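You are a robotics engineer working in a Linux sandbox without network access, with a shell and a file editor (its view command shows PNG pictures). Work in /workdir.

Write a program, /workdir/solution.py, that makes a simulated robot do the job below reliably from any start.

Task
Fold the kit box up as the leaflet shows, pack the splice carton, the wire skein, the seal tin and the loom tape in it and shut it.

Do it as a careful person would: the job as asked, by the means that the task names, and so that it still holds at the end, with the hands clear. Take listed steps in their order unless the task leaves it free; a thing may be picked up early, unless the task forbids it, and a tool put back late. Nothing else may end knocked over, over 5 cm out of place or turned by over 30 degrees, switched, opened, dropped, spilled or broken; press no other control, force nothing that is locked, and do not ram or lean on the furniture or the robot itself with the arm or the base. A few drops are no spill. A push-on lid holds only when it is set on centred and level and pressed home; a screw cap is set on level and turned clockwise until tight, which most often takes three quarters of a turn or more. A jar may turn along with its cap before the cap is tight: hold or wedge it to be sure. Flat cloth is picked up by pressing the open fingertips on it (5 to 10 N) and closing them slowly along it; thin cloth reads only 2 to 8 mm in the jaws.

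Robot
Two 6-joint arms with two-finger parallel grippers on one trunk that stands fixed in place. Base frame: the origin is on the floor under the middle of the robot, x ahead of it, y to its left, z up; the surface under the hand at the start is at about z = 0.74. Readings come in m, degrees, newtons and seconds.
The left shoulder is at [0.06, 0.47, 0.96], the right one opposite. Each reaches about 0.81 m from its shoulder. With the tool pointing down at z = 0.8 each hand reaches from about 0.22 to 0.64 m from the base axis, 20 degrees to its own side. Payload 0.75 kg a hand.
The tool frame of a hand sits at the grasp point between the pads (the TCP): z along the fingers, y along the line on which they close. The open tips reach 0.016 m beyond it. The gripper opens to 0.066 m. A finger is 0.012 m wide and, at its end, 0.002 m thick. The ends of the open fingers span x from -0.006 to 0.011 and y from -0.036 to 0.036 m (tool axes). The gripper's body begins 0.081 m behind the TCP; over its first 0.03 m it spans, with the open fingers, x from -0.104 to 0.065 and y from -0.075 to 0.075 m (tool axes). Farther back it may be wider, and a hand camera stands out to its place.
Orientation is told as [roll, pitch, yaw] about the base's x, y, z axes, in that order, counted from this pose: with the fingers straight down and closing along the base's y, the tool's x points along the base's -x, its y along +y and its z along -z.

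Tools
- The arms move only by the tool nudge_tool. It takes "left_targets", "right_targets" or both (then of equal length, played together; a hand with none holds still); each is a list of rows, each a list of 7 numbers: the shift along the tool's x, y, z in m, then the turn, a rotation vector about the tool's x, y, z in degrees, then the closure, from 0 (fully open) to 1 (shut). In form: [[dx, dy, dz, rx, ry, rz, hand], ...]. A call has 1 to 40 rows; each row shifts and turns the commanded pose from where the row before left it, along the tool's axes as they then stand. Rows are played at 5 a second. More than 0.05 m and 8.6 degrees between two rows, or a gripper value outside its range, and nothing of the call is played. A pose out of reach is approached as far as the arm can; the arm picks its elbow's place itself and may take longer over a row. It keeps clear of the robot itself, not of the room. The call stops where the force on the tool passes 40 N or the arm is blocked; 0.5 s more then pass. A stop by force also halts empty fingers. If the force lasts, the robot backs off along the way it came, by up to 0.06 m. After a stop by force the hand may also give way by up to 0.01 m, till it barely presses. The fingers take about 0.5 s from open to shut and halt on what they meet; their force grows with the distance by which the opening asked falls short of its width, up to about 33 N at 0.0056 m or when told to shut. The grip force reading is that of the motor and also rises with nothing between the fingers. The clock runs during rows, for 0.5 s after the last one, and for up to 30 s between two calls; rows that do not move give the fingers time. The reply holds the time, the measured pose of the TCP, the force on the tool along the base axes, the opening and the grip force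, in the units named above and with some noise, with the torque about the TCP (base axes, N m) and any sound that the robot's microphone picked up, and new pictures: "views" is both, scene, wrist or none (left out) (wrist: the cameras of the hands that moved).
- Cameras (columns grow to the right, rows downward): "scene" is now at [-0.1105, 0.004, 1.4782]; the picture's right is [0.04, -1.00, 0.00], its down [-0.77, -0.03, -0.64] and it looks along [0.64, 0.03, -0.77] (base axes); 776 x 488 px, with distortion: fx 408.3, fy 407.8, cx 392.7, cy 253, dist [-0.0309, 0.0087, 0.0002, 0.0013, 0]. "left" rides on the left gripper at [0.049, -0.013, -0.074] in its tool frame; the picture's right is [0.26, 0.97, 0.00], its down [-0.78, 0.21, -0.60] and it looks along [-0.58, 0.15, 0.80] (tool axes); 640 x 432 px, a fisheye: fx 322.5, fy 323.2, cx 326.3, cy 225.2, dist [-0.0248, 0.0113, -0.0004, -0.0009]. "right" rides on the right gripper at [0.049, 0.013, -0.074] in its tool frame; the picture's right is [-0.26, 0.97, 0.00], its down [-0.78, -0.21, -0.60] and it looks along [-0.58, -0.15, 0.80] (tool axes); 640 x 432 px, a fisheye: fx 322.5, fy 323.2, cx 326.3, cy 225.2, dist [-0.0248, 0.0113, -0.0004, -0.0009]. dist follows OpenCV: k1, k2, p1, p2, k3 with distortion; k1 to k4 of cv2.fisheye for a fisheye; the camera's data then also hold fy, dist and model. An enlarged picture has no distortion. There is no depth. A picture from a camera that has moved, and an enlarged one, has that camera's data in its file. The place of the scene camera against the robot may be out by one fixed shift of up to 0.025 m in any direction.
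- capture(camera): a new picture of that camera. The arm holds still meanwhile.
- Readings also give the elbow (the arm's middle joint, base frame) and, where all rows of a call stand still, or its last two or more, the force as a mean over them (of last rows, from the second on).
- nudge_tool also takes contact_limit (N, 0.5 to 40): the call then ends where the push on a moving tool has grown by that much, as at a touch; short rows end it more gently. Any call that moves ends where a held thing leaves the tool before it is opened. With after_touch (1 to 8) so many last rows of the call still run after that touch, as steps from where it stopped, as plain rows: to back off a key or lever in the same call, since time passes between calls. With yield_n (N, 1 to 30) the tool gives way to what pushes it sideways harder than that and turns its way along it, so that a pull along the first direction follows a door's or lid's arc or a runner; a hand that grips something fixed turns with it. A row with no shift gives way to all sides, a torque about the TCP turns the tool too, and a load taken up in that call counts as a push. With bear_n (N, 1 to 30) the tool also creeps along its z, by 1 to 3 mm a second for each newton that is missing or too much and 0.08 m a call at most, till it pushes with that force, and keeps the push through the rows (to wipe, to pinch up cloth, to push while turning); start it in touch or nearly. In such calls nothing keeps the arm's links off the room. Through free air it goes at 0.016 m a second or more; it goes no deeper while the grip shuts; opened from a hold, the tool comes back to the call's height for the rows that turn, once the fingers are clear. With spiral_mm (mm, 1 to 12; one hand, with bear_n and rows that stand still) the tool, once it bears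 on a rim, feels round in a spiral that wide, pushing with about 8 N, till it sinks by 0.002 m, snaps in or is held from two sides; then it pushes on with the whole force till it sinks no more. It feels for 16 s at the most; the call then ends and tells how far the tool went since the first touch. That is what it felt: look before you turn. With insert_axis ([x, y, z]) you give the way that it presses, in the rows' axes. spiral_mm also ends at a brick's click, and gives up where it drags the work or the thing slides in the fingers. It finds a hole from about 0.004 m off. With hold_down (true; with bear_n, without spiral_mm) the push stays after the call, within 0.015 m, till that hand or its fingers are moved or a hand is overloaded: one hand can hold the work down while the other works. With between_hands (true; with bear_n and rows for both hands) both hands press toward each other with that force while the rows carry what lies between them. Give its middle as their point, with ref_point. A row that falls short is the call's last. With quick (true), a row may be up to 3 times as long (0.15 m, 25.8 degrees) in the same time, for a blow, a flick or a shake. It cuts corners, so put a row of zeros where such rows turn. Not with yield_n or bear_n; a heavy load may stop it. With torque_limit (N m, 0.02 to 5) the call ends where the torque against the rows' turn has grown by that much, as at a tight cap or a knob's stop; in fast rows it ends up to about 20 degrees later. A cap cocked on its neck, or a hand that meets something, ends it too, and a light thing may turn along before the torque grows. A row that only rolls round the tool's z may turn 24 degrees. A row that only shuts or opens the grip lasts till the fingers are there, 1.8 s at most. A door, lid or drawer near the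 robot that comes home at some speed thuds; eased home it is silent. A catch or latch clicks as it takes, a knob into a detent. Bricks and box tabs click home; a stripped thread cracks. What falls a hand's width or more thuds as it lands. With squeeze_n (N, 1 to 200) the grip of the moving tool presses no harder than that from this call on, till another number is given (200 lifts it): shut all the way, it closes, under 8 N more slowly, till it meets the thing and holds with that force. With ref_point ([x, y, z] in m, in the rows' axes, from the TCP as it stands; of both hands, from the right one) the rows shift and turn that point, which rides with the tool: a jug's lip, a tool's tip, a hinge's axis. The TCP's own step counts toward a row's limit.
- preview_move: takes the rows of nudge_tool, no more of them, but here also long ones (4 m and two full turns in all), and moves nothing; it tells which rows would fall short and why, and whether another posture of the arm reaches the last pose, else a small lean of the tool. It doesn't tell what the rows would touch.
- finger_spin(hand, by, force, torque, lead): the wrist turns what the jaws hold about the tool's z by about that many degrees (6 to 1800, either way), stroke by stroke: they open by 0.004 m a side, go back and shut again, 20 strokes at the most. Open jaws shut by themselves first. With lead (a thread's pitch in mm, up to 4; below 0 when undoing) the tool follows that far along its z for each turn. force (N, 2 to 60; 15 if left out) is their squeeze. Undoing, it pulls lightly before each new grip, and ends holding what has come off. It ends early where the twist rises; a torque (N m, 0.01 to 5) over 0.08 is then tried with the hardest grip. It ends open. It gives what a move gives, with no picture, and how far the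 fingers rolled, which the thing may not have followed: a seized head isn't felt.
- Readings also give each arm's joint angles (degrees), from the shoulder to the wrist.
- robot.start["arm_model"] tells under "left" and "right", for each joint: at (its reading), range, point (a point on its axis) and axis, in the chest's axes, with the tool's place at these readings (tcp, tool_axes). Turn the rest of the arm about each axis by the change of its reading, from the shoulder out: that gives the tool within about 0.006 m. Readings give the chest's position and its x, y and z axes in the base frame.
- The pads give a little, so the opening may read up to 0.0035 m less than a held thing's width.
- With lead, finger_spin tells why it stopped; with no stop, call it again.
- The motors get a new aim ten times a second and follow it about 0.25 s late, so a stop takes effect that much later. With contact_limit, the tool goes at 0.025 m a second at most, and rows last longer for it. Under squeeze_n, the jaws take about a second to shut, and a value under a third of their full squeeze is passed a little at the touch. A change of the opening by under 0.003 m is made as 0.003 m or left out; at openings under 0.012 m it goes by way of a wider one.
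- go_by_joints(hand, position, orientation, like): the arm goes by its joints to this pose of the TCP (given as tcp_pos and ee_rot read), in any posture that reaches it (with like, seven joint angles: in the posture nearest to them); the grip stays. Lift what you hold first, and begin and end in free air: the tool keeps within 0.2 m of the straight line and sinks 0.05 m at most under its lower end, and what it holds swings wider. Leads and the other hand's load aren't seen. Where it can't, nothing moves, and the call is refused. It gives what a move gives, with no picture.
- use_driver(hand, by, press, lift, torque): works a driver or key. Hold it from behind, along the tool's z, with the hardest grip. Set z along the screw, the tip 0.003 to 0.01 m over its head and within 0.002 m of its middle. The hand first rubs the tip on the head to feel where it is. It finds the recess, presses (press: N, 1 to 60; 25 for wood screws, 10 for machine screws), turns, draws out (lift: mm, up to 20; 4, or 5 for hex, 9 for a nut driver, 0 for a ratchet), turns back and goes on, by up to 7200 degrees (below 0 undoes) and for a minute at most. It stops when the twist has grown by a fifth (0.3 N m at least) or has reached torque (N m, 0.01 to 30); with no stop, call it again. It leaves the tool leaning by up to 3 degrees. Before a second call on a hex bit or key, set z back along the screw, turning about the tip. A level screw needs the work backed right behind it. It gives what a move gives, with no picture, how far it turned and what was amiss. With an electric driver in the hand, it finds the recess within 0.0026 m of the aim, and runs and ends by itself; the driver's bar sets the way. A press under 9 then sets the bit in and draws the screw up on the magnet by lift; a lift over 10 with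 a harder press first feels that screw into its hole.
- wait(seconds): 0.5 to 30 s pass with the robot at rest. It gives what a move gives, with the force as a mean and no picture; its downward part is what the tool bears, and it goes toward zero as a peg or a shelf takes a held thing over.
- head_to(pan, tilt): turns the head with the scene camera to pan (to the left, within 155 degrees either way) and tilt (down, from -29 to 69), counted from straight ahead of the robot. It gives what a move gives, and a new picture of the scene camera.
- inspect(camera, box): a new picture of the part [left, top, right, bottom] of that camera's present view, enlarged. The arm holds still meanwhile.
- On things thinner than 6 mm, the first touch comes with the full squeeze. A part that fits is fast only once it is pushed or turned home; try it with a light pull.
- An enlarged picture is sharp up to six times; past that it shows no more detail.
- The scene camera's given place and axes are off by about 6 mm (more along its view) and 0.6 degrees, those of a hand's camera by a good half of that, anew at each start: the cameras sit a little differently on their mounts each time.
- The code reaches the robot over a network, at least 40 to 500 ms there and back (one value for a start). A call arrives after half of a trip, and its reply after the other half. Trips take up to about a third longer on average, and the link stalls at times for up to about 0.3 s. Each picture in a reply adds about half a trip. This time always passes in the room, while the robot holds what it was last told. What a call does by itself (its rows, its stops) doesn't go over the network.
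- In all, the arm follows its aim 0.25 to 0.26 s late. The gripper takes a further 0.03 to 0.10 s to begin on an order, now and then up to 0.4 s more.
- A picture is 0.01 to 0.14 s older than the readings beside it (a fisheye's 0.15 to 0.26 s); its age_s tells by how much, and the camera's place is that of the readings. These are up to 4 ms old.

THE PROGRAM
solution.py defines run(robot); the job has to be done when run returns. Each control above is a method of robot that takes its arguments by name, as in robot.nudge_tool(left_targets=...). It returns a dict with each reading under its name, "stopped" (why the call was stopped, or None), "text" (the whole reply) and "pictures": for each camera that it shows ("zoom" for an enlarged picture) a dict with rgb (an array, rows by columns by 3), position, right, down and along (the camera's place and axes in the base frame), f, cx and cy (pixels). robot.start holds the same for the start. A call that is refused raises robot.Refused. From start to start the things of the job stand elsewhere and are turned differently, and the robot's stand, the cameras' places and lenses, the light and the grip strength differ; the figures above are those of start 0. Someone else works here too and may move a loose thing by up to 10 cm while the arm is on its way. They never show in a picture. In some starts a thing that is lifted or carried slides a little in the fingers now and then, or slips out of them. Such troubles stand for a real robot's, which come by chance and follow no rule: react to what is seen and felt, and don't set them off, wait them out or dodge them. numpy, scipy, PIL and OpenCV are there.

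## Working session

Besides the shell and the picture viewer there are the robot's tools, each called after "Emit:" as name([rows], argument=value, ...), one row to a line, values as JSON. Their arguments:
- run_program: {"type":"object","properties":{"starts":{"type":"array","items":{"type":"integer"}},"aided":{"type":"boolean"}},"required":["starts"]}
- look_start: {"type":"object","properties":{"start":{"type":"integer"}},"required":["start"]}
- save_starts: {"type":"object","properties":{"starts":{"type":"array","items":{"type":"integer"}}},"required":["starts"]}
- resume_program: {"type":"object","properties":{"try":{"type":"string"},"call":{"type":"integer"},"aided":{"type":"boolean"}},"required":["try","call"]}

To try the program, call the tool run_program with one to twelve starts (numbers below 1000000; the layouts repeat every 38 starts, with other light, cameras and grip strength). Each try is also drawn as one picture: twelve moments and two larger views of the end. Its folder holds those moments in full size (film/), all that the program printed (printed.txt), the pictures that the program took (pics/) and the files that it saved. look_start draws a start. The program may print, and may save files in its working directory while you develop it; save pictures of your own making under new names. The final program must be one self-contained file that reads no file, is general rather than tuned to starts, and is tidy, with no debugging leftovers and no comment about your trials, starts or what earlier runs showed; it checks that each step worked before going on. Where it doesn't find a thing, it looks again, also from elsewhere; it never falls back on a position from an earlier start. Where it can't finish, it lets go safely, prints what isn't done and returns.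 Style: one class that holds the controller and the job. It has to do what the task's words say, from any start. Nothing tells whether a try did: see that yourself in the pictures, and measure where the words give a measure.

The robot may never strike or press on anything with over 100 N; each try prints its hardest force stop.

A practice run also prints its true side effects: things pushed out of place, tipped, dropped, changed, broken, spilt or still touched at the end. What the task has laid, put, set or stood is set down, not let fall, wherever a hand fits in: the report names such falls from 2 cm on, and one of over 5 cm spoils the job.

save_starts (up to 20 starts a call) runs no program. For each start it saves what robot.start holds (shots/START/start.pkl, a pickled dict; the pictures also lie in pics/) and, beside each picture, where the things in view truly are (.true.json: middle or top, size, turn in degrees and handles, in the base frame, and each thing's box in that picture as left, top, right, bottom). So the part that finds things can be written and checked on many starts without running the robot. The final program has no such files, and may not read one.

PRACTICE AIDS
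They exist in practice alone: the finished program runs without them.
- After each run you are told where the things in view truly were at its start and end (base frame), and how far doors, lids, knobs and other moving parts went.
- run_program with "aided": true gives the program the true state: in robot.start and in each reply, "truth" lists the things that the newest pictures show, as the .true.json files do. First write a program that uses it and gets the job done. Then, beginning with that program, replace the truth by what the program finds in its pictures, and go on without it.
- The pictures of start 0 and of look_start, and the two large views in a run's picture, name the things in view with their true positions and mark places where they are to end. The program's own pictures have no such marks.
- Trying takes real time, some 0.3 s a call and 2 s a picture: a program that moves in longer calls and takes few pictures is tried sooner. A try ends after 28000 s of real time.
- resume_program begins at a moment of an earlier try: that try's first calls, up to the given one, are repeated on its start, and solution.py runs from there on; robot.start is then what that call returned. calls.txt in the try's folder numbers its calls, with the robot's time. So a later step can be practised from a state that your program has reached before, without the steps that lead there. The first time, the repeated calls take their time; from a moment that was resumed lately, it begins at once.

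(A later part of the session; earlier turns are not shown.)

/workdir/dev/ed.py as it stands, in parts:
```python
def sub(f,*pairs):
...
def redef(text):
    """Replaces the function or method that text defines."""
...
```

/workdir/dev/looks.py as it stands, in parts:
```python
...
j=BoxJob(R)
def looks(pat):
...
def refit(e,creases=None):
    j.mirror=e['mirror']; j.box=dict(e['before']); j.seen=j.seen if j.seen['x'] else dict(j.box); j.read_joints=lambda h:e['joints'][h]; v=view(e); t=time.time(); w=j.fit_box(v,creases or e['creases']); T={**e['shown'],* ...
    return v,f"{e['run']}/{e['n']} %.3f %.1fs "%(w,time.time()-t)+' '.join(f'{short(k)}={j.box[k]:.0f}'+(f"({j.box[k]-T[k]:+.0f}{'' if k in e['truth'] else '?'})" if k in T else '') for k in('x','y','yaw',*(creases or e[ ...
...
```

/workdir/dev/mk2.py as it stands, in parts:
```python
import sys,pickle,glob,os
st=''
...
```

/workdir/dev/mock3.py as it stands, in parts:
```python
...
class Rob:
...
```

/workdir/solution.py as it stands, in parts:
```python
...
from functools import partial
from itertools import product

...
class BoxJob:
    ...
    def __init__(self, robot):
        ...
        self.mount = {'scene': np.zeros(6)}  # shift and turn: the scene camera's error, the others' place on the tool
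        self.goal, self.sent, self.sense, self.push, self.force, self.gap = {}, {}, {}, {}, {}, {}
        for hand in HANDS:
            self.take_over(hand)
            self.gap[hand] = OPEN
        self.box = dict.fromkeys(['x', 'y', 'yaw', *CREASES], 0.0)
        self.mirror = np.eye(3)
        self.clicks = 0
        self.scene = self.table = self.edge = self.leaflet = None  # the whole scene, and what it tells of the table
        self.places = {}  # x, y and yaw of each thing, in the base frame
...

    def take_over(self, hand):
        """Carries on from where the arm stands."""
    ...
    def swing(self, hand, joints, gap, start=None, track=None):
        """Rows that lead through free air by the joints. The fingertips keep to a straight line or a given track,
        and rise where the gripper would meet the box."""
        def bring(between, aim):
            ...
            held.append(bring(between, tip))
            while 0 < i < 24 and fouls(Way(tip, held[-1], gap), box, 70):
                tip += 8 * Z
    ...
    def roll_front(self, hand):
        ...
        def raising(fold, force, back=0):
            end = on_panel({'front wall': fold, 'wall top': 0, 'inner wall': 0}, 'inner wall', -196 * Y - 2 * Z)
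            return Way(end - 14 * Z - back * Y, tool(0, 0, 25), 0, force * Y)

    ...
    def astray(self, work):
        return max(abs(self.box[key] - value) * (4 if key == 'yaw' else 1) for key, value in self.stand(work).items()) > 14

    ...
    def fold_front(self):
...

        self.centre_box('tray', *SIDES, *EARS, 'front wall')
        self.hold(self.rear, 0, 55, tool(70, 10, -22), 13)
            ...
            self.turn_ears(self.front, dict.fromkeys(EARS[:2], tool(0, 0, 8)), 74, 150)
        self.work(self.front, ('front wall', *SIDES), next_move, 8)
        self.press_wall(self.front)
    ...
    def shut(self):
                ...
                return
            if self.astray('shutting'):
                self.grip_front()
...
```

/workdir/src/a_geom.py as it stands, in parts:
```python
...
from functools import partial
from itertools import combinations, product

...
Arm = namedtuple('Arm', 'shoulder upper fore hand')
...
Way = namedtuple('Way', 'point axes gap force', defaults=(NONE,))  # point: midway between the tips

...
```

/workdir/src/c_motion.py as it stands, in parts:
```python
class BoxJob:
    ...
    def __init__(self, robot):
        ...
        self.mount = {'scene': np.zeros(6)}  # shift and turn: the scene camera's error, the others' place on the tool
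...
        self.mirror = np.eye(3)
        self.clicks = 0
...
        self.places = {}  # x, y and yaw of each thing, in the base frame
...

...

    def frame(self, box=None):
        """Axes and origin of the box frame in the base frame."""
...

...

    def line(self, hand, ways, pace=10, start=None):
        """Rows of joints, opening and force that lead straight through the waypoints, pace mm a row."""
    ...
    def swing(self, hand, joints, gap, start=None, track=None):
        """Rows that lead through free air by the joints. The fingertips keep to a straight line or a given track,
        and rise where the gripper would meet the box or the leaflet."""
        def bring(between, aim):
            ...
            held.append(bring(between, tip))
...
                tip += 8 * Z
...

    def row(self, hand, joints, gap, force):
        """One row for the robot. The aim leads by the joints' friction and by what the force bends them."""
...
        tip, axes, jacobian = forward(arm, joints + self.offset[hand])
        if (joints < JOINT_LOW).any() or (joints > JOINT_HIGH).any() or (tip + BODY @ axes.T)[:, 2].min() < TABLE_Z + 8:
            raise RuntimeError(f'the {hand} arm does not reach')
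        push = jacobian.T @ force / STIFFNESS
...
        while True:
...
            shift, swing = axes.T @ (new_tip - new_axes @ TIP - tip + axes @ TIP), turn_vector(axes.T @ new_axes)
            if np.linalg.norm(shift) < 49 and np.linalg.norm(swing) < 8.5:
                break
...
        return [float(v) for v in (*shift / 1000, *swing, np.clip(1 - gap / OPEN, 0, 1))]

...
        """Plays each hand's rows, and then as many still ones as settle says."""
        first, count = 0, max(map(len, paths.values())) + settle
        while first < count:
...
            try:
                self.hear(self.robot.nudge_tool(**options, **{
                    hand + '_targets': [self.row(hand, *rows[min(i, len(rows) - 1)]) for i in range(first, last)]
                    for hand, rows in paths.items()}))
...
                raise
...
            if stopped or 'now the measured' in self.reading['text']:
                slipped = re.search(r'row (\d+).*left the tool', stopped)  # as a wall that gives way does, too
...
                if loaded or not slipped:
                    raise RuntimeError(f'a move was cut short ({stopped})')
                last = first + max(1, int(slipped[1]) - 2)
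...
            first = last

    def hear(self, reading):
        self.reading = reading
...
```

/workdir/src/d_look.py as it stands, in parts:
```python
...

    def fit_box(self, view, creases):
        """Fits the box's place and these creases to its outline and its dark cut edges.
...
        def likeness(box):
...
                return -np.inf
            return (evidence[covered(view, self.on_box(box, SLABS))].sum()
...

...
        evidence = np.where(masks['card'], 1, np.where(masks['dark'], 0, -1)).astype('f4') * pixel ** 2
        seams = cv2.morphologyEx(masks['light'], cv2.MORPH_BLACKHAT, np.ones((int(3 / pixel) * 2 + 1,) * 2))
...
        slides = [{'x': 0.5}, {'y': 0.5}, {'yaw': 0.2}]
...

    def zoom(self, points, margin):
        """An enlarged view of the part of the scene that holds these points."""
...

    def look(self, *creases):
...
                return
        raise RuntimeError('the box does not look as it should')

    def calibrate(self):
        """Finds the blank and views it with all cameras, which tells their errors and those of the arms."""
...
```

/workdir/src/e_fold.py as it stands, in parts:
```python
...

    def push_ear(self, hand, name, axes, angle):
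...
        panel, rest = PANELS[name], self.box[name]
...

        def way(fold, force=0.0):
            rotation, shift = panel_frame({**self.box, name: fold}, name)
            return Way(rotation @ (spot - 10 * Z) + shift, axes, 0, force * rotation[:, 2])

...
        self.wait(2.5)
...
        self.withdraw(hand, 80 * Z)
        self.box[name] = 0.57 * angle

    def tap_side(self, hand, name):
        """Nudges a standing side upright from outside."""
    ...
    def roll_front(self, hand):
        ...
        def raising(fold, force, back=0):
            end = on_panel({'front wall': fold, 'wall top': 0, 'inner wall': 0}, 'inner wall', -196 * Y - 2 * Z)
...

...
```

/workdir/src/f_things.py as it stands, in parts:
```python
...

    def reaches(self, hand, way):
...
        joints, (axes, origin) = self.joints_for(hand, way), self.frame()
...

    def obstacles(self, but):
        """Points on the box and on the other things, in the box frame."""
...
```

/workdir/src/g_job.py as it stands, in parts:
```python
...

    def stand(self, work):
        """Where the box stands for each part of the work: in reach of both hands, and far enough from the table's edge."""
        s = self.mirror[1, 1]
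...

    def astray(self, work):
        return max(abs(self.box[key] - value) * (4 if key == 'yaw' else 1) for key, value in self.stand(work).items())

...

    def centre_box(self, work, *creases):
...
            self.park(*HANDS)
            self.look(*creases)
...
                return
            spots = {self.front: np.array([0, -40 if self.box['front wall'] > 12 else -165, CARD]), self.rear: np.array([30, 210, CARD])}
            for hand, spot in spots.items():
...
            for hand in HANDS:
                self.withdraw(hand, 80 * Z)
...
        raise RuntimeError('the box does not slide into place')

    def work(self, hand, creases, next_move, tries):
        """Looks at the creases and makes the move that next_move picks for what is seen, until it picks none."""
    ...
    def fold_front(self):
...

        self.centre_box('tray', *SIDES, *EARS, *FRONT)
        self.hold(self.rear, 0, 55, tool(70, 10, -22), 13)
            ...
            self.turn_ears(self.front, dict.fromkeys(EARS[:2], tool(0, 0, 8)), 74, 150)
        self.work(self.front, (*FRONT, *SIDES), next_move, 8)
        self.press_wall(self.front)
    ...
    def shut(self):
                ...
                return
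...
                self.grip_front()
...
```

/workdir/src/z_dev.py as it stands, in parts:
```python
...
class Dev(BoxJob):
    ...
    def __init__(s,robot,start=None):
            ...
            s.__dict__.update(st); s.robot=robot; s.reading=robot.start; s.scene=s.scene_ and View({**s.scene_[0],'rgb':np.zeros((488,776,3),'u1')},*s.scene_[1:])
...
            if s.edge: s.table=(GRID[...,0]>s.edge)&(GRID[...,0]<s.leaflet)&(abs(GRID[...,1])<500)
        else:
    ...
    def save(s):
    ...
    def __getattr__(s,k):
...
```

View /workdir/dev/m.png

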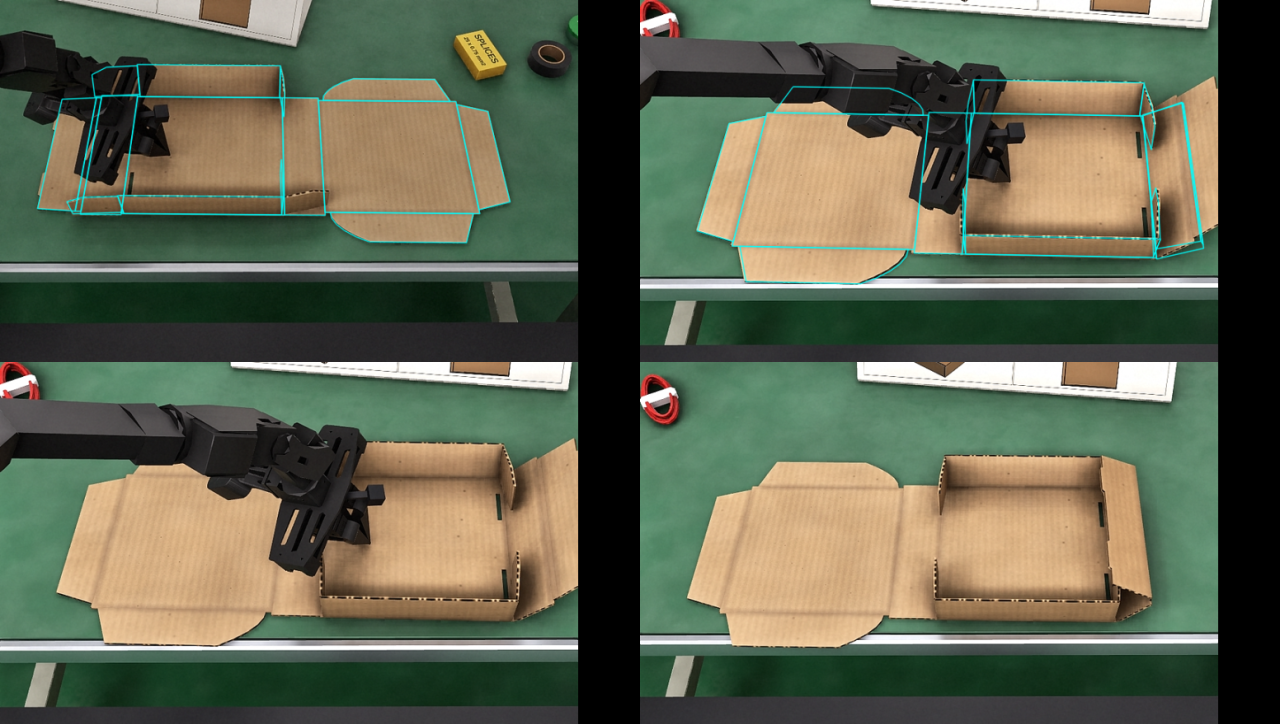

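```bash
cd /workdir; python3 - <<'E'
import sys,re; sys.path.insert(0,'/workdir/dev')
from ed import *
sub('a',"Way = namedtuple","Aim = namedtuple('Aim', 'joints gap force sent sense push')  # sent: the joints, led by friction and by the push\nWay = namedtuple")
sub('c','''        self.goal, self.sent, self.sense, self.push, self.force, self.gap = {}, {}, {}, {}, {}, {}
        for hand in HANDS:
            self.take_over(hand)
            self.gap[hand] = OPEN
        self.box = dict.fromkeys(['x', 'y', 'yaw', *CREASES], 0.0)
''','''        self.aim = {hand: self.at_rest(hand, OPEN) for hand in HANDS}
        self.box = {'x': 0.0, 'y': 0.0, 'yaw': 0.0, **FLAT}  # as it is taken to be
        self.seen = dict(self.box)  # as it was last seen
''')
s=open('src/c_motion.py').read()
a=s.index('    def take_over'); b=s.index('    def frame')
s=s[:a]+'''    def at_rest(self, hand, gap):
        """The aim of an arm that was told to stay where it stands."""
        joints = self.read_joints(hand)
        return Aim(joints, gap, NONE, joints, 0, 0)

'''+s[b:]
open('src/c_motion.py','w').write(s)
redef('''
    def row(self, hand, joints, gap, force):
        """One row for the robot. The aim leads by the joints' friction and by what the force bends them."""
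        arm, last = self.arm[hand], self.aim[hand]
        tip, axes, jacobian = forward(arm, joints + self.offset[hand])
        if (joints < JOINT_LOW).any() or (joints > JOINT_HIGH).any() or (tip + BODY @ axes.T)[:, 2].min() < TABLE_Z + 8:
            raise RuntimeError(f'the {hand} arm does not reach')
        push = jacobian.T @ force / STIFFNESS
        sense = np.clip(last.sense + 15 * (joints + push - last.joints - last.push), -1, 1)
        sent = joints + push + lag(arm, joints, sense)
        tip, axes, _ = forward(arm, last.sent)
        while True:
            new_tip, new_axes, _ = forward(arm, sent)
            shift, swing = axes.T @ (new_tip - new_axes @ TIP - tip + axes @ TIP), turn_vector(axes.T @ new_axes)
            if np.linalg.norm(shift) < 49 and np.linalg.norm(swing) < 8.5:
                break
            sent = sent + (last.sent - sent) / 8
        self.aim[hand] = Aim(joints, gap, force, sent, sense, push)
        return [float(v) for v in (*shift / 1000, *swing, np.clip(1 - gap / OPEN, 0, 1))]
''')
redef('''
    def play(self, paths, settle=0, loaded=False, **options):
        """Plays each hand's rows, and then as many still ones as settle says."""
        first, count = 0, max(map(len, paths.values())) + settle
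        while first < count:
            last, before = min(count, first + 40), dict(self.aim)
            try:
                self.hear(self.robot.nudge_tool(**options, **{
                    hand + '_targets': [self.row(hand, *rows[min(i, len(rows) - 1)]) for i in range(first, last)]
                    for hand, rows in paths.items()}))
            except (RuntimeError, self.robot.Refused):
                self.aim = before
                raise
            stopped = self.reading['stopped'] or ''
            if stopped or 'now the measured' in self.reading['text']:
                slipped = re.search(r'row (\\d+).*left the tool', stopped)  # as a wall that gives way does, too
                self.aim.update({hand: self.at_rest(hand, self.aim[hand].gap) for hand in HANDS})
                if loaded or not slipped:
                    raise RuntimeError(f'a move was cut short ({stopped})')
                last = first + max(1, int(slipped[1]) - 2)
                paths = {**{hand: [aim[:3]] for hand, aim in before.items()}, **paths}
            first = last
''')
redef('''
    def fit_box(self, view, creases):
        """Fits the box's place and these creases to its outline and its dark cut edges.
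        Returns the share of the box at which the picture and the fit disagree."""
        def likeness(box):
            if not all(-25 * (name in EARS) - 6 < box[name] < 125 for name in creases):
                return -np.inf
            return (evidence[covered(view, self.on_box(box, SLABS))].sum()
                    + 70 * sample(seams, project(view, np.vstack(self.on_box(box, RIMS)))).sum()
                    - sum(min(abs(box[name] - self.box[name]), 20) for name in creases))

        masks, pixel = colours(view.picture), np.linalg.norm(self.frame()[1] - view.position) / view.picture['f']
        evidence = np.where(masks['card'], 1, np.where(masks['dark'], 0, -1)).astype('f4') * pixel ** 2
        seams = cv2.morphologyEx(masks['light'], cv2.MORPH_BLACKHAT, np.ones((int(3 / pixel) * 2 + 1,) * 2))
        seams = cv2.GaussianBlur(np.clip(seams - 0.1, 0, 0.6) * ~masks['table'], (0, 0), 1.5 / pixel)
        slides = [{'x': 0.5}, {'y': 0.5}, {'yaw': 0.2}]
        folds = [{name: 1} for name in creases] + [{first: 1, second: -1} for chain in (FRONT, COVER)
                                                   for first, second in combinations(chain, 2) if {first, second} <= set(creases)]
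        rounds = [*((slides, step, 3) for step in (48, 24, 12, 6)), (folds, 4, 8), (slides + folds, 4, 3), (slides + folds, 2, 3),
                  (folds, 3, 30), *((slides + folds, step, 2) for step in (3, 2, 1, 1, 0.5))]
        guesses = [self.box, {**self.box, **{name: self.seen[name] for name in creases}}]
        self.box = max((climb(likeness, guess, rounds) for guess in guesses[guesses[0] == guesses[1]:]), key=likeness)
        self.seen = dict(self.box)
        cover, (_, patches) = covered(view, self.on_box(self.box, SLABS)), cv2.connectedComponents(masks['card'].astype('u1'))
        return np.where(cover, masks['table'], masks['card'] & np.isin(patches, patches[cover])).sum() / cover.sum()
''')
redef('''
    def look(self, *creases):
        """Measures the box's place and these creases. Where the box is not well in view, it looks again."""
        for margin in (18, 60, 18):
            view = self.zoom(np.vstack(self.on_box(self.box, SLABS)), margin)
            wrong = self.fit_box(view, creases)
            cover = covered(view, self.on_box(self.box, SLABS))
            if wrong < 0.03 and cover.sum() == cover[3:-3, 3:-3].sum() and margin < 60:
                return
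        raise RuntimeError('the box does not look as it should')
''')
redef('''
    def push_ear(self, hand, name, axes, angle):
        """Sweeps an ear of a standing side inward by its end, with the shut fingers, and keeps it there."""
        panel, rest = PANELS[name], self.box[name]
        spot = panel.hinge + (panel.depth - 9) * panel.out + 4 * np.sign(panel.hinge[0]) * X

        def way(fold, force=0.0):
            rotation, shift = panel_frame({**self.box, name: fold}, name)
            return Way(rotation @ (spot - 10 * Z) + shift, axes, 0, force * rotation[:, 2])

        self.approach(hand, way(rest - 16), 80 * Z)
        for folds in (sweep(rest - 16, rest + 35, 12), sweep(rest + 35, angle, 12)):
            self.move(hand, [way(fold, np.clip((fold - rest) / 20, 0, 1.5)) for fold in folds], 12)
            if np.linalg.norm(self.where(hand) - self.way_of(hand).point) > 12:
                raise RuntimeError(f'the {name} is caught')
        self.wait(2.5)
        self.move(hand, [way(fold) for fold in sweep(angle, 60, 20)], 18)
        self.withdraw(hand, 80 * Z)
        self.box[name] = 0.57 * angle
''')
sub('a','import product','import combinations, product')
sub('e',"return Way(end - 14 * Z - back * Y, tool(0, 0, 25), 0, force * Y)","return leading(end[1] - back, end[2] - 16, 25, OPEN, force * Y)")
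redef('''
    def centre_box(self, work, *creases):
        """Slides the box to where it stands for that work, with the fingertips of one hand on each end."""
        for leeway in (14, 14, 20, 28):
            self.park(*HANDS)
            self.look(*creases)
            if self.astray(work) < leeway:
                return
            spots = {self.front: np.array([0, -40 if self.box['front wall'] > 12 else -165, CARD]), self.rear: np.array([30, 210, CARD])}
            for hand, spot in spots.items():
                self.hold(hand, *spot[:2], self.pressing(hand, spot).axes, 8)
            beyond = {key: value + 0.25 * (value - self.box[key]) for key, value in self.stand(work).items()}  # the box trails
            self.follow({hand: partial(self.pressing, hand, spot, 8) for hand, spot in spots.items()}, beyond, 10, 1)
            for hand in HANDS:
                self.withdraw(hand, 80 * Z)
            self.box.update(self.stand(work))
        raise RuntimeError('the box does not slide into place')
''')
sub('g',"self.stand(work).items()) > 14","self.stand(work).items())","if self.astray('shutting'):","if self.astray('shutting') > 20:",
"*SIDES, *EARS, 'front wall')","*SIDES, *EARS, *FRONT)","('front wall', *SIDES), next_move","(*FRONT, *SIDES), next_move")
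redef('''
    def stand(self, work):
        """Where the box stands for each part of the work: in reach of both hands, and far enough from the table's edge."""
        s = self.mirror[1, 1]
        inset, least, most, y, yaw = {'near side': (128, 385, 500, -50 * s, 0), 'tray': (125, 385, 430, -50 * s, 0),
                                      'lid': (100, 410, 450, 80 * s, 0), 'packing': (85, 400, 450, -50, 25 * s),
                                      'shutting': (90, 410, 450, -20 * s, 0)}[work]
        return {'x': np.clip(self.edge + inset, least, most), 'y': y, 'yaw': yaw}
''')
import glob
for f in glob.glob('src/*.py')+['dev/mock3.py']:
    s=open(f).read(); s=re.sub(r'\.goal\[(\w+)\]',r'.aim[\1].joints',s); s=re.sub(r'\.(gap|force)\[(hand|h)\]',r'.aim[\2].\1',s); open(f,'w').write(s)
sub('z',"'verbose','arm',","'verbose','arm','aim',","s.n=s.robot.n; s.states","s.aim_={h:tuple(a) for h,a in s.aim.items()}; s.n=s.robot.n; s.states","            if s.edge: s.table","            s.aim={h:Aim(*a) for h,a in s.aim_.items()}\n            if s.edge: s.table")
sub('c','while 0 < i < 24 and fouls(Way(tip, held[-1], gap), box, 70):','while 0 < i < 24 and (fouls(Way(tip, held[-1], gap), box, 70) or self.at_leaflet(tip + BODY @ held[-1].T)):','would meet the box.','would meet the box or the leaflet.',
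'self.scene = self.table = self.edge = self.leaflet = None  # the whole scene, and what it tells of the table','self.scene = self.table = self.edge = None  # the whole scene, and what it tells of the table\n        self.leaflet = GRID[-1, :, 0]',
'''    def line(self''','''    def at_leaflet(self, points):
        """Whether any point of the base frame reaches the leaflet, which leans back."""
        return (points[:, 0] - 0.55 * (points[:, 2] - TABLE_Z) > np.interp(points[:, 1], GRID[0, :, 1], self.leaflet)).any()

    def line(self''')
redef('''
    def reaches(self, hand, way):
        """Whether the arm takes the waypoint with ease, and clear of the leaflet."""
        joints, (axes, origin) = self.joints_for(hand, way), self.frame()
        return ((joints > JOINT_LOW + 16).all() and (joints < JOINT_HIGH - 4).all() and joints[4] > 18
                and not self.at_leaflet(origin + (way.point + BODY @ way.axes.T) @ axes.T))
''')
E
cat > dev/evl.py <<'E'
import sys; pat=sys.argv.pop()
exec(open('/workdir/dev/looks.py').read())
E={}; W=[]
for e in looks(pat):
    j.seen=prev if e['n']>60 else e['before']; v,t=refit(e); prev=e['after']; W.append(float(t.split()[1]))
    d={k:j.box[k]-e['truth'][k] for k in e['creases'] if k in e['truth']}
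    for k in d: E.setdefault(k,[]).append(d[k])
    if d and max(map(abs,d.values()))>9 or W[-1]>.025: print(t)
print({short(k):np.percentile(v,[10,50,90]).round(1) for k,v in E.items()},np.percentile(W,[50,90]))
E
sed -i "s/j.box=dict(e\['before'\]); /j.box=dict(e['before']); j.seen=j.seen if j.seen['x'] else dict(j.box); /" dev/looks.py; python3 dev/evl.py 083_start7 & python3 dev/mock3.py 6 7 11 30 | sed 's/set \(....\) \[[^]]*\]/\1/g'; wait; echo 'def run(robot): Dev(robot).go(patience=1)' | python3 dev/mk2.py
```

```text
{'fS': array([-2.5,  2.8,  4.2]), 'ffE': array([-1. ,  0.3,  0.8]), 'nfE': array([-0.5,  0.3,  1.2]), 'nS': array([-2.1, -1.1, -0.6]), 'fbE': array([-0.3,  0.2,  0.6]), 'nbE': array([0.1, 0.6, 1.3]), 'fW': array([-1. , -1. , -0.6])} [0. 0.]
6 e=339 l=750 764s ok kein; tape;  tin; leave_box:item tin 3
7 e=294 l=630 721s ok rton; tape;  tin
11 e=213 l=603 745s ok rton; kein; tape;  tin; hold:plat 10; carry:leaf 2
30 e=207 l=600 709s ok kein;  tin; lever_side:leaf 8; leave_box:item tin 5
built
```

Emit:
run_program(starts=[23,20,7,31], aided=true)

```text
start 23: the program ran to its end; ended at 578 s after 263 calls; force stops 0; side effects: rk box is still touched; picture: runs/084_start23/film.png
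truly, at the start (base frame, m): kit box middle [0.432, -0.057, 0.741], turned -1.0 degrees; splice carton middle [0.453, -0.357, 0.75], turned 33.0 degrees; kit box inside top [0.432, -0.056, 0.743], turned -1.0 degrees; wire skein middle [0.481, 0.477, 0.749], turned 26.0 degrees; seal tin middle [0.55, -0.429, 0.749], turned 114.0 degrees; loom tape middle [0.636, -0.446, 0.749], turned 163.0 degrees; kit box left back ear middle [0.319, 0.066, 0.741], turned to 0.0 degrees (shut 90.0, open 0.0); kit box back wall middle [0.435, 0.063, 0.741], turned to -0.0 degrees (shut 90.0, open 0.0); kit box left side middle [0.316, -0.054, 0.741], turned to 0.0 degrees (shut 90.0, open 0.0); kit box inner wall middle [0.427, -0.232, 0.741], turned to 0.0 degrees (shut 90.0, open 0.0); kit box left lid wing middle [0.332, 0.185, 0.741], turned to 0.0 degrees (shut 90.0, open 0.0); kit box wall top middle [0.428, -0.206, 0.741], turned to -0.0 degrees (shut 90.0, open 0.0); kit box lid middle [0.438, 0.179, 0.741], turned to 0.0 degrees (shut 90.0, open 0.0); kit box left front ear middle [0.313, -0.177, 0.741], turned to -0.0 degrees (shut 90.0, open 0.0); kit box front wall middle [0.429, -0.178, 0.741], turned to -0.0 degrees (shut 90.0, open 0.0); kit box right back ear middle [0.55, 0.06, 0.741], turned to 0.0 degrees (shut 90.0, open 0.0)
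truly, at the end (base frame, m): kit box middle [0.407, -0.05, 0.741], turned -1.0 degrees; splice carton middle [0.453, -0.417, 0.75], turned 29.0 degrees; kit box inside top [0.407, -0.048, 0.743], turned -1.0 degrees; wire skein middle [0.656, 0.425, 0.749], turned 29.0 degrees; seal tin middle [0.55, -0.429, 0.749], turned 114.0 degrees; loom tape middle [0.636, -0.446, 0.749], turned 163.0 degrees; kit box back wall middle [0.409, 0.071, 0.741], turned to 0.0 degrees (shut 90.0, open 0.0); kit box left back ear middle [0.339, 0.044, 0.77], turned to 90.6 degrees (shut 90.0, open 0.0); kit box right back ear middle [0.481, 0.045, 0.772], turned to 83.7 degrees (shut 90.0, open 0.0); kit box left side middle [0.311, -0.049, 0.765], turned to 79.1 degrees (shut 90.0, open 0.0); kit box right side middle [0.506, -0.051, 0.765], turned to 72.9 degrees (shut 90.0, open 0.0); kit box left front ear middle [0.339, -0.144, 0.771], turned to 87.4 degrees (shut 90.0, open 0.0); kit box lid middle [0.41, 0.186, 0.741], turned to -0.0 degrees (shut 90.0, open 0.0); kit box right front ear middle [0.477, -0.147, 0.773], turned to 83.8 degrees (shut 90.0, open 0.0); kit box front wall middle [0.406, -0.169, 0.75], turned to 21.6 degrees (shut 90.0, open 0.0); kit box left lid wing middle [0.304, 0.191, 0.742], turned to 0.0 degrees (shut 90.0, open 0.0)
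truly, parts that move: kit box left back ear turns from 90 (shut) to 0 (open) degrees: 0 at the start, -22.4 to 160 on the way, 90.6 at the end; kit box back wall turns from 90 (shut) to 0 (open) degrees: -0 at the start, -0 to 0.2 on the way, 0 at the end; kit box left side turns from 90 (shut) to 0 (open) degrees: 0 at the start, 0 to 144.2 on the way, 79.1 at the end; kit box inner wall turns from 90 (shut) to 0 (open) degrees: 0 at the start, 0 to 9.1 on the way, 1.2 at the end; kit box left lid wing turns from 90 (shut) to 0 (open) degrees: 0 at the start, 0 to 0 on the way, 0 at the end; kit box wall top turns from 90 (shut) to 0 (open) degrees: -0 at the start, -0.1 to 10.1 on the way, 1.2 at the end; kit box lid turns from 90 (shut) to 0 (open) degrees: 0 at the start, 0 to 0 on the way, -0 at the end; kit box left front ear turns from 90 (shut) to 0 (open) degrees: -0 at the start, -23.4 to 155.4 on the way, 87.4 at the end
Trouble in rolling the front wall over its ears: the front wall does not take its fold.
Trouble in rolling the front wall over its ears: the front wall does not take its fold.
gave up at 263

start 20: the program ran to its end; ended at 528 s after 247 calls; force stops 2, the hardest at 56 N; side effects: rk box is still touched; picture: runs/084_start20/film.png
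truly, at the start (base frame, m): kit box middle [0.363, 0.013, 0.741], turned 20.0 degrees; splice carton middle [0.351, -0.427, 0.75], turned -143.0 degrees; kit box inside top [0.362, 0.015, 0.743], turned 20.0 degrees; wire skein middle [0.363, 0.453, 0.749], turned 68.0 degrees; seal tin middle [0.287, -0.22, 0.749], turned -70.0 degrees; loom tape middle [0.522, -0.259, 0.749], turned 163.0 degrees; kit box back wall middle [0.321, 0.127, 0.741], turned to 0.0 degrees (shut 90.0, open 0.0); kit box inner wall middle [0.422, -0.151, 0.741], turned to 0.0 degrees (shut 90.0, open 0.0); kit box wall top middle [0.413, -0.126, 0.741], turned to 0.0 degrees (shut 90.0, open 0.0); kit box left front ear middle [0.296, -0.141, 0.741], turned to -0.0 degrees (shut 90.0, open 0.0); kit box front wall middle [0.404, -0.1, 0.741], turned to -0.0 degrees (shut 90.0, open 0.0); kit box left back ear middle [0.213, 0.087, 0.741], turned to 0.0 degrees (shut 90.0, open 0.0); kit box left side middle [0.254, -0.026, 0.741], turned to 0.0 degrees (shut 90.0, open 0.0); kit box right back ear middle [0.43, 0.166, 0.741], turned to 0.0 degrees (shut 90.0, open 0.0); kit box right side middle [0.471, 0.053, 0.741], turned to 0.0 degrees (shut 90.0, open 0.0); kit box lid middle [0.282, 0.236, 0.741], turned to 0.0 degrees (shut 90.0, open 0.0)
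truly, at the end (base frame, m): kit box middle [0.386, -0.048, 0.741], turned 2.0 degrees; splice carton middle [0.351, -0.427, 0.75], turned -143.0 degrees; kit box inside top [0.386, -0.046, 0.743], turned 2.0 degrees; wire skein middle [0.606, 0.446, 0.749], turned 81.0 degrees; seal tin middle [0.436, -0.395, 0.749], turned -96.0 degrees; loom tape middle [0.519, -0.396, 0.749], turned 160.0 degrees; kit box back wall middle [0.383, 0.073, 0.741], turned to 0.0 degrees (shut 90.0, open 0.0); kit box left back ear middle [0.317, 0.043, 0.768], turned to 91.1 degrees (shut 90.0, open 0.0); kit box right back ear middle [0.453, 0.05, 0.77], turned to 83.7 degrees (shut 90.0, open 0.0); kit box wall top middle [0.39, -0.193, 0.759], turned to 26.4 degrees (shut 90.0, open 0.0); kit box left side middle [0.292, -0.05, 0.766], turned to 84.0 degrees (shut 90.0, open 0.0); kit box inner wall middle [0.39, -0.186, 0.783], turned to 67.0 degrees (shut 90.0, open 0.0); kit box right side middle [0.482, -0.045, 0.765], turned to 80.4 degrees (shut 90.0, open 0.0); kit box front wall middle [0.39, -0.167, 0.749], turned to 18.0 degrees (shut 90.0, open 0.0); kit box right front ear middle [0.456, -0.142, 0.77], turned to 84.9 degrees (shut 90.0, open 0.0); kit box left front ear middle [0.324, -0.146, 0.768], turned to 84.4 degrees (shut 90.0, open 0.0)
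truly, parts that move: kit box back wall turns from 90 (shut) to 0 (open) degrees: 0 at the start, 0 to 0.5 on the way, 0 at the end; kit box inner wall turns from 90 (shut) to 0 (open) degrees: 0 at the start, 0 to 118.7 on the way, 67 at the end; kit box wall top turns from 90 (shut) to 0 (open) degrees: 0 at the start, -0.1 to 60.9 on the way, 26.4 at the end; kit box left front ear turns from 90 (shut) to 0 (open) degrees: -0 at the start, -21.6 to 149.9 on the way, 84.4 at the end; kit box front wall turns from 90 (shut) to 0 (open) degrees: -0 at the start, -0 to 92.2 on the way, 18 at the end; kit box left back ear turns from 90 (shut) to 0 (open) degrees: 0 at the start, -20.2 to 161.2 on the way, 91.1 at the end; kit box left side turns from 90 (shut) to 0 (open) degrees: 0 at the start, 0 to 143.4 on the way, 84 at the end; kit box right back ear turns from 90 (shut) to 0 (open) degrees: 0 at the start, -6.3 to 149.2 on the way, 83.7 at the end
Trouble in rolling the front wall over its ears: a move was cut short (stopped in row 9 (right hand): the force on the tool passed its limit at 49 N (the readings are from after the stop); the commanded pose is now the measured one).
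Trouble in rolling the front wall over its ears: a move was cut short (stopped in row 9 (right hand): the force on the tool passed its limit at 56 N (the readings are from after the stop); the commanded pose is now the measured one).
gave up at 247

start 7: the program ran to its end; ended at 446 s after 213 calls; force stops 0; side effects: none; picture: runs/084_start7/film.png
truly, at the start (base frame, m): kit box middle [0.482, 0.149, 0.741], turned 167.0 degrees; splice carton middle [0.591, -0.21, 0.75], turned -167.0 degrees; kit box inside top [0.481, 0.147, 0.743], turned 167.0 degrees; wire skein middle [0.396, 0.413, 0.749], turned 136.0 degrees; seal tin middle [0.525, -0.34, 0.749], turned 68.0 degrees; loom tape middle [0.363, -0.283, 0.749], turned 13.0 degrees; kit box right side middle [0.369, 0.176, 0.741], turned to 0.0 degrees (shut 90.0, open 0.0); kit box right front ear middle [0.398, 0.295, 0.741], turned to -0.0 degrees (shut 90.0, open 0.0); kit box right back ear middle [0.341, 0.059, 0.741], turned to 0.0 degrees (shut 90.0, open 0.0); kit box front wall middle [0.51, 0.267, 0.741], turned to -0.0 degrees (shut 90.0, open 0.0); kit box back wall middle [0.453, 0.032, 0.741], turned to 0.0 degrees (shut 90.0, open 0.0); kit box wall top middle [0.516, 0.293, 0.741], turned to 0.0 degrees (shut 90.0, open 0.0); kit box right lid wing middle [0.323, -0.059, 0.741], turned to 0.0 degrees (shut 90.0, open 0.0); kit box lid flap middle [0.401, -0.189, 0.741], turned to 0.0 degrees (shut 90.0, open 0.0); kit box inner wall middle [0.522, 0.319, 0.741], turned to 0.0 degrees (shut 90.0, open 0.0); kit box lid middle [0.427, -0.081, 0.741], turned to 0.0 degrees (shut 90.0, open 0.0)
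truly, at the end (base frame, m): kit box middle [0.414, 0.039, 0.742], turned 179.0 degrees; splice carton middle [0.629, -0.403, 0.75], turned 166.0 degrees; kit box inside top [0.414, 0.038, 0.743], turned 179.0 degrees; wire skein middle [0.396, 0.413, 0.749], turned 136.0 degrees; seal tin middle [0.551, -0.474, 0.749], turned 40.0 degrees; loom tape middle [0.619, -0.309, 0.749], turned -7.0 degrees; kit box lid flap middle [0.408, -0.308, 0.742], turned to 0.0 degrees (shut 90.0, open 0.0); kit box wall top middle [0.416, 0.168, 0.781], turned to 47.4 degrees (shut 90.0, open 0.0); kit box lid middle [0.41, -0.197, 0.741], turned to 0.0 degrees (shut 90.0, open 0.0); kit box inner wall middle [0.415, 0.145, 0.792], turned to 63.5 degrees (shut 90.0, open 0.0); kit box left lid wing middle [0.516, -0.202, 0.742], turned to 0.0 degrees (shut 90.0, open 0.0); kit box front wall middle [0.415, 0.152, 0.76], turned to 48.1 degrees (shut 90.0, open 0.0); kit box right lid wing middle [0.304, -0.198, 0.742], turned to 0.0 degrees (shut 90.0, open 0.0); kit box left front ear middle [0.482, 0.134, 0.77], turned to 85.0 degrees (shut 90.0, open 0.0); kit box right front ear middle [0.35, 0.135, 0.769], turned to 87.2 degrees (shut 90.0, open 0.0); kit box back wall middle [0.412, -0.081, 0.741], turned to -0.0 degrees (shut 90.0, open 0.0)
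truly, parts that move: kit box right side turns from 90 (shut) to 0 (open) degrees: 0 at the start, 0 to 142.4 on the way, 83.5 at the end; kit box right front ear turns from 90 (shut) to 0 (open) degrees: -0 at the start, -19.1 to 155.7 on the way, 87.2 at the end; kit box right back ear turns from 90 (shut) to 0 (open) degrees: 0 at the start, -17.3 to 162 on the way, 91.6 at the end; kit box front wall turns from 90 (shut) to 0 (open) degrees: -0 at the start, -0 to 90 on the way, 48.1 at the end; kit box back wall turns from 90 (shut) to 0 (open) degrees: 0 at the start, 0 to 0 on the way, -0 at the end; kit box wall top turns from 90 (shut) to 0 (open) degrees: 0 at the start, -0.1 to 87.5 on the way, 47.4 at the end; kit box right lid wing turns from 90 (shut) to 0 (open) degrees: 0 at the start, 0 to 0 on the way, 0 at the end; kit box lid flap turns from 90 (shut) to 0 (open) degrees: 0 at the start, 0 to 0 on the way, 0 at the end
Trouble in folding the lid: the box does not look as it should.
Trouble in folding the lid: the box does not look as it should.
gave up at 213

start 31: the program ran to its end; ended at 792 s after 388 calls; force stops 0; side effects: none; picture: runs/084_start31/film.png
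truly, at the start (base frame, m): kit box middle [0.451, -0.024, 0.741], turned -8.0 degrees; splice carton middle [0.64, -0.116, 0.75], turned -78.0 degrees; kit box inside top [0.451, -0.022, 0.743], turned -8.0 degrees; wire skein middle [0.503, 0.432, 0.749], turned -124.0 degrees; seal tin middle [0.451, -0.295, 0.749], turned 120.0 degrees; loom tape middle [0.573, -0.319, 0.749], turned 100.0 degrees; kit box inner wall middle [0.426, -0.197, 0.741], turned to 0.0 degrees (shut 90.0, open 0.0); kit box wall top middle [0.429, -0.17, 0.741], turned to -0.0 degrees (shut 90.0, open 0.0); kit box left front ear middle [0.319, -0.128, 0.741], turned to -0.0 degrees (shut 90.0, open 0.0); kit box front wall middle [0.433, -0.143, 0.741], turned to -0.0 degrees (shut 90.0, open 0.0); kit box left back ear middle [0.354, 0.112, 0.741], turned to 0.0 degrees (shut 90.0, open 0.0); kit box right front ear middle [0.548, -0.162, 0.741], turned to -0.0 degrees (shut 90.0, open 0.0); kit box left side middle [0.337, -0.007, 0.741], turned to 0.0 degrees (shut 90.0, open 0.0); kit box left lid wing middle [0.381, 0.229, 0.741], turned to 0.0 degrees (shut 90.0, open 0.0); kit box back wall middle [0.469, 0.096, 0.741], turned to -0.0 degrees (shut 90.0, open 0.0); kit box right side middle [0.566, -0.041, 0.741], turned to 0.0 degrees (shut 90.0, open 0.0)
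truly, at the end (base frame, m): kit box middle [0.398, -0.047, 0.741], turned 24.0 degrees; splice carton middle [0.411, 0.001, 0.753], turned -64.0 degrees; kit box inside top [0.397, -0.045, 0.743], turned 24.0 degrees; wire skein middle [0.357, -0.032, 0.752], turned 115.0 degrees; seal tin middle [0.385, -0.096, 0.762], turned -148.0 degrees; loom tape middle [0.439, -0.061, 0.752], turned -171.0 degrees; kit box lid flap middle [0.29, 0.197, 0.915], turned to 52.0 degrees (shut 90.0, open 0.0); kit box right lid wing middle [0.398, 0.163, 0.848], turned to 95.4 degrees (shut 90.0, open 0.0); kit box lid middle [0.316, 0.138, 0.832], turned to 9.8 degrees (shut 90.0, open 0.0); kit box left front ear middle [0.378, -0.158, 0.766], turned to 89.6 degrees (shut 90.0, open 0.0); kit box wall top middle [0.436, -0.132, 0.79], turned to 88.3 degrees (shut 90.0, open 0.0); kit box left lid wing middle [0.242, 0.094, 0.848], turned to 95.9 degrees (shut 90.0, open 0.0); kit box front wall middle [0.437, -0.135, 0.766], turned to 89.4 degrees (shut 90.0, open 0.0); kit box inner wall middle [0.434, -0.129, 0.766], turned to 90.8 degrees (shut 90.0, open 0.0); kit box left side middle [0.314, -0.084, 0.766], turned to 89.2 degrees (shut 90.0, open 0.0); kit box right back ear middle [0.419, 0.066, 0.766], turned to 86.2 degrees (shut 90.0, open 0.0)
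truly, parts that move: kit box inner wall turns from 90 (shut) to 0 (open) degrees: 0 at the start, 0 to 110.2 on the way, 90.8 at the end; kit box wall top turns from 90 (shut) to 0 (open) degrees: -0 at the start, -0.1 to 92.3 on the way, 88.3 at the end; kit box left front ear turns from 90 (shut) to 0 (open) degrees: -0 at the start, -19.5 to 153.1 on the way, 89.6 at the end; kit box front wall turns from 90 (shut) to 0 (open) degrees: -0 at the start, -0 to 90.5 on the way, 89.4 at the end; kit box left back ear turns from 90 (shut) to 0 (open) degrees: 0 at the start, -17.9 to 162.9 on the way, 92.2 at the end; kit box right front ear turns from 90 (shut) to 0 (open) degrees: -0 at the start, -6.6 to 151.3 on the way, 89.6 at the end; kit box left side turns from 90 (shut) to 0 (open) degrees: 0 at the start, 0 to 142.6 on the way, 89.2 at the end; kit box left lid wing turns from 90 (shut) to 0 (open) degrees: 0 at the start, -1 to 170.7 on the way, 95.9 at the end
Trouble in packing the things: not in sight: seal tin.
Trouble in packing the things: not in sight: seal tin.
gave up at 388
```

```bash
cd /workdir; for s in 20 7 31; do n=$(grep -m1 "DO roll_front" runs/084_start$s/trace.txt | cut -d' ' -f1); echo "# $s"; W=125 dev/tr.sh $s $n $((n+11)) a | grep -v "park\|DO "; done; echo; W=130 dev/tr.sh 23 160 200
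```

```text
# 20
211 LOOK 0.003 X=387(+7) Y=-47(-1) YA=0(-0) fW=23(-2) wT=-4 iW=10 fS=80(+4) nS=82(-1)
212   approac r 4,-229,15 e4,1,7 F-13,-10,24 g65.5 | 
213   roll_fr r 2,-128,74 e2,0,3 F-2,-2,1 g65.5 | iW=6 wT=7 fW=85 ffE=88 nfE=89
214   roll_fr r 3,-82,32 e3,4,13 F-6,-8,21 g56.2 | wT=48 fW=92 iW=41 ffE=107 nfE=105 fS=83
215   roll_fr r -8,-87,18 e-8,2,-8 F5,7,13 g42.1 | fW=87 iW=83 wT=58 nfE=89 ffE=89 nS=87 fS=87
217   roll_fr r -2,-85,15 e-2,0,1 F-2,-4,5 g26.6 | iW=101 fW=89 wT=56
218   seat_ta r -1,-93,13 e-1,0,-1 F4,4,-4 g8.6 | iW=119 fW=90 wT=61
219   seat_ta r -2,-93,10 e-1,0,-3 F4,4,13 g8.6 | 
220   seat_ta r -4,-92,10 e-3,1,0 F-1,0,-2 g65.9 | fW=51 iW=68 wT=34 nfE=84 ffE=85 nS=84 fS=80
221   withdra r -4,-93,81 e-3,1,1 F-1,0,-2 g65.9 | 
# 7
183 LOOK 0.003 X=412(-2) Y=41(+2) YA=-1(+0) fW=23(-2) wT=6(+5) iW=0 fS=79(+4) nS=82(-2)
184   approac l -1,-229,14 e-1,1,5 F-10,6,16 g65.7 | 
185   roll_fr l 2,-130,73 e2,-1,2 F-2,3,2 g65.7 | iW=7 wT=8 fW=84 ffE=88
186   roll_fr l 1,-81,25 e1,5,6 F2,-2,8 g55.5 | fW=90 wT=85 iW=14 ffE=109 nfE=100 nS=90 fS=91
187   roll_fr l 0,-85,27 e0,4,1 F9,-8,19 g42.5 | fW=82 wT=84 iW=32 ffE=97 nfE=89
189   roll_fr l 1,-85,17 e1,0,3 F-2,2,4 g28.2 | iW=66 fW=88 wT=88 ffE=90 fS=89
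190   seat_ta l 1,-92,17 e1,1,3 F1,-1,-3 g11.2 | iW=105 fW=90 wT=70
191   seat_ta l -4,-93,10 e-5,-1,-7 F6,-8,8 g10.5 | iW=108
192   seat_ta l -4,-92,12 e0,1,2 F3,-3,-2 g66.0 | 
193   withdra l -5,-94,81 e-2,-1,0 F0,0,-2 g66.0 | 
# 31
213 LOOK 0.004 X=425(+3) Y=-46(+3) YA=-3(+1) fW=22(-2) wT=-2 iW=9 fS=82(+4) nS=82(-2)
214   approac r 1,-232,15 e1,-1,7 F-9,-6,16 g66.0 | 
215   roll_fr r 1,-131,74 e1,-3,3 F-2,-3,1 g65.8 | iW=7 wT=8 fW=83 ffE=88 nfE=88
216   roll_fr r 1,-84,24 e1,1,4 F1,0,6 g54.7 | fW=85 wT=92 iW=14 ffE=99 nfE=93 nS=90 fS=92
217   roll_fr r -4,-89,22 e-4,0,-4 F10,6,13 g41.8 | wT=73 iW=60 ffE=91 nfE=89 X=421
220   roll_fr r 0,-85,17 e0,0,3 F-4,-4,6 g27.4 | fW=90 wT=91 nfE=92 fS=90
221   seat_ta r 0,-93,17 e0,0,3 F1,1,-1 g8.2 | iW=110 wT=70 ffE=90 nfE=90 nS=88
222   seat_ta r -4,-94,9 e-5,-1,-8 F6,5,8 g9.2 | iW=102 wT=79
223   seat_ta r -6,-92,10 e-2,2,1 F3,2,-2 g65.8 | 
224   withdra r -7,-92,80 e-3,2,1 F1,0,-1 g65.8 | 

163 LOOK 0.005 X=418(+4) Y=-48(+6) YA=1(+1) ffE=85(+1) nfE=91(+3) fS=70(+2) nS=78(-1)
164 LOOK 0.004 X=418(+4) Y=-48(+6) YA=1(+1) fW=-0(-0) wT=1 iW=1 fS=70(+3) nS=78(-1)
164 DO scoop_front
177 LOOK 0.004 X=418(+5) Y=-46(+6) YA=1(+1) fW=22(-2) wT=3 iW=2 fS=70(+2) nS=78(-2)
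177 DO tap_side far side
182 LOOK 0.004 X=418(+4) Y=-46(+6) YA=1(+1) fW=24(+0) wT=4 iW=-1 fS=76(+3) nS=78(-1)
182 DO tap_side far side
187 LOOK 0.004 X=418(+5) Y=-46(+7) YA=1(+1) fW=22(+0) wT=2 iW=-0 fS=75(+2) nS=78(-1)
187 DO tap_side far side
192 LOOK 0.004 X=418(+5) Y=-46(+6) YA=0(+1) fW=21(-1) wT=2 iW=2 fS=76(+3) nS=78(-1)
192 DO tap_side far side
197 LOOK 0.004 X=417(+4) Y=-46(+6) YA=0(+1) fW=21(-1) wT=2 iW=1 fS=76(+3) nS=78(-1)
197 DO tap_side far side
```

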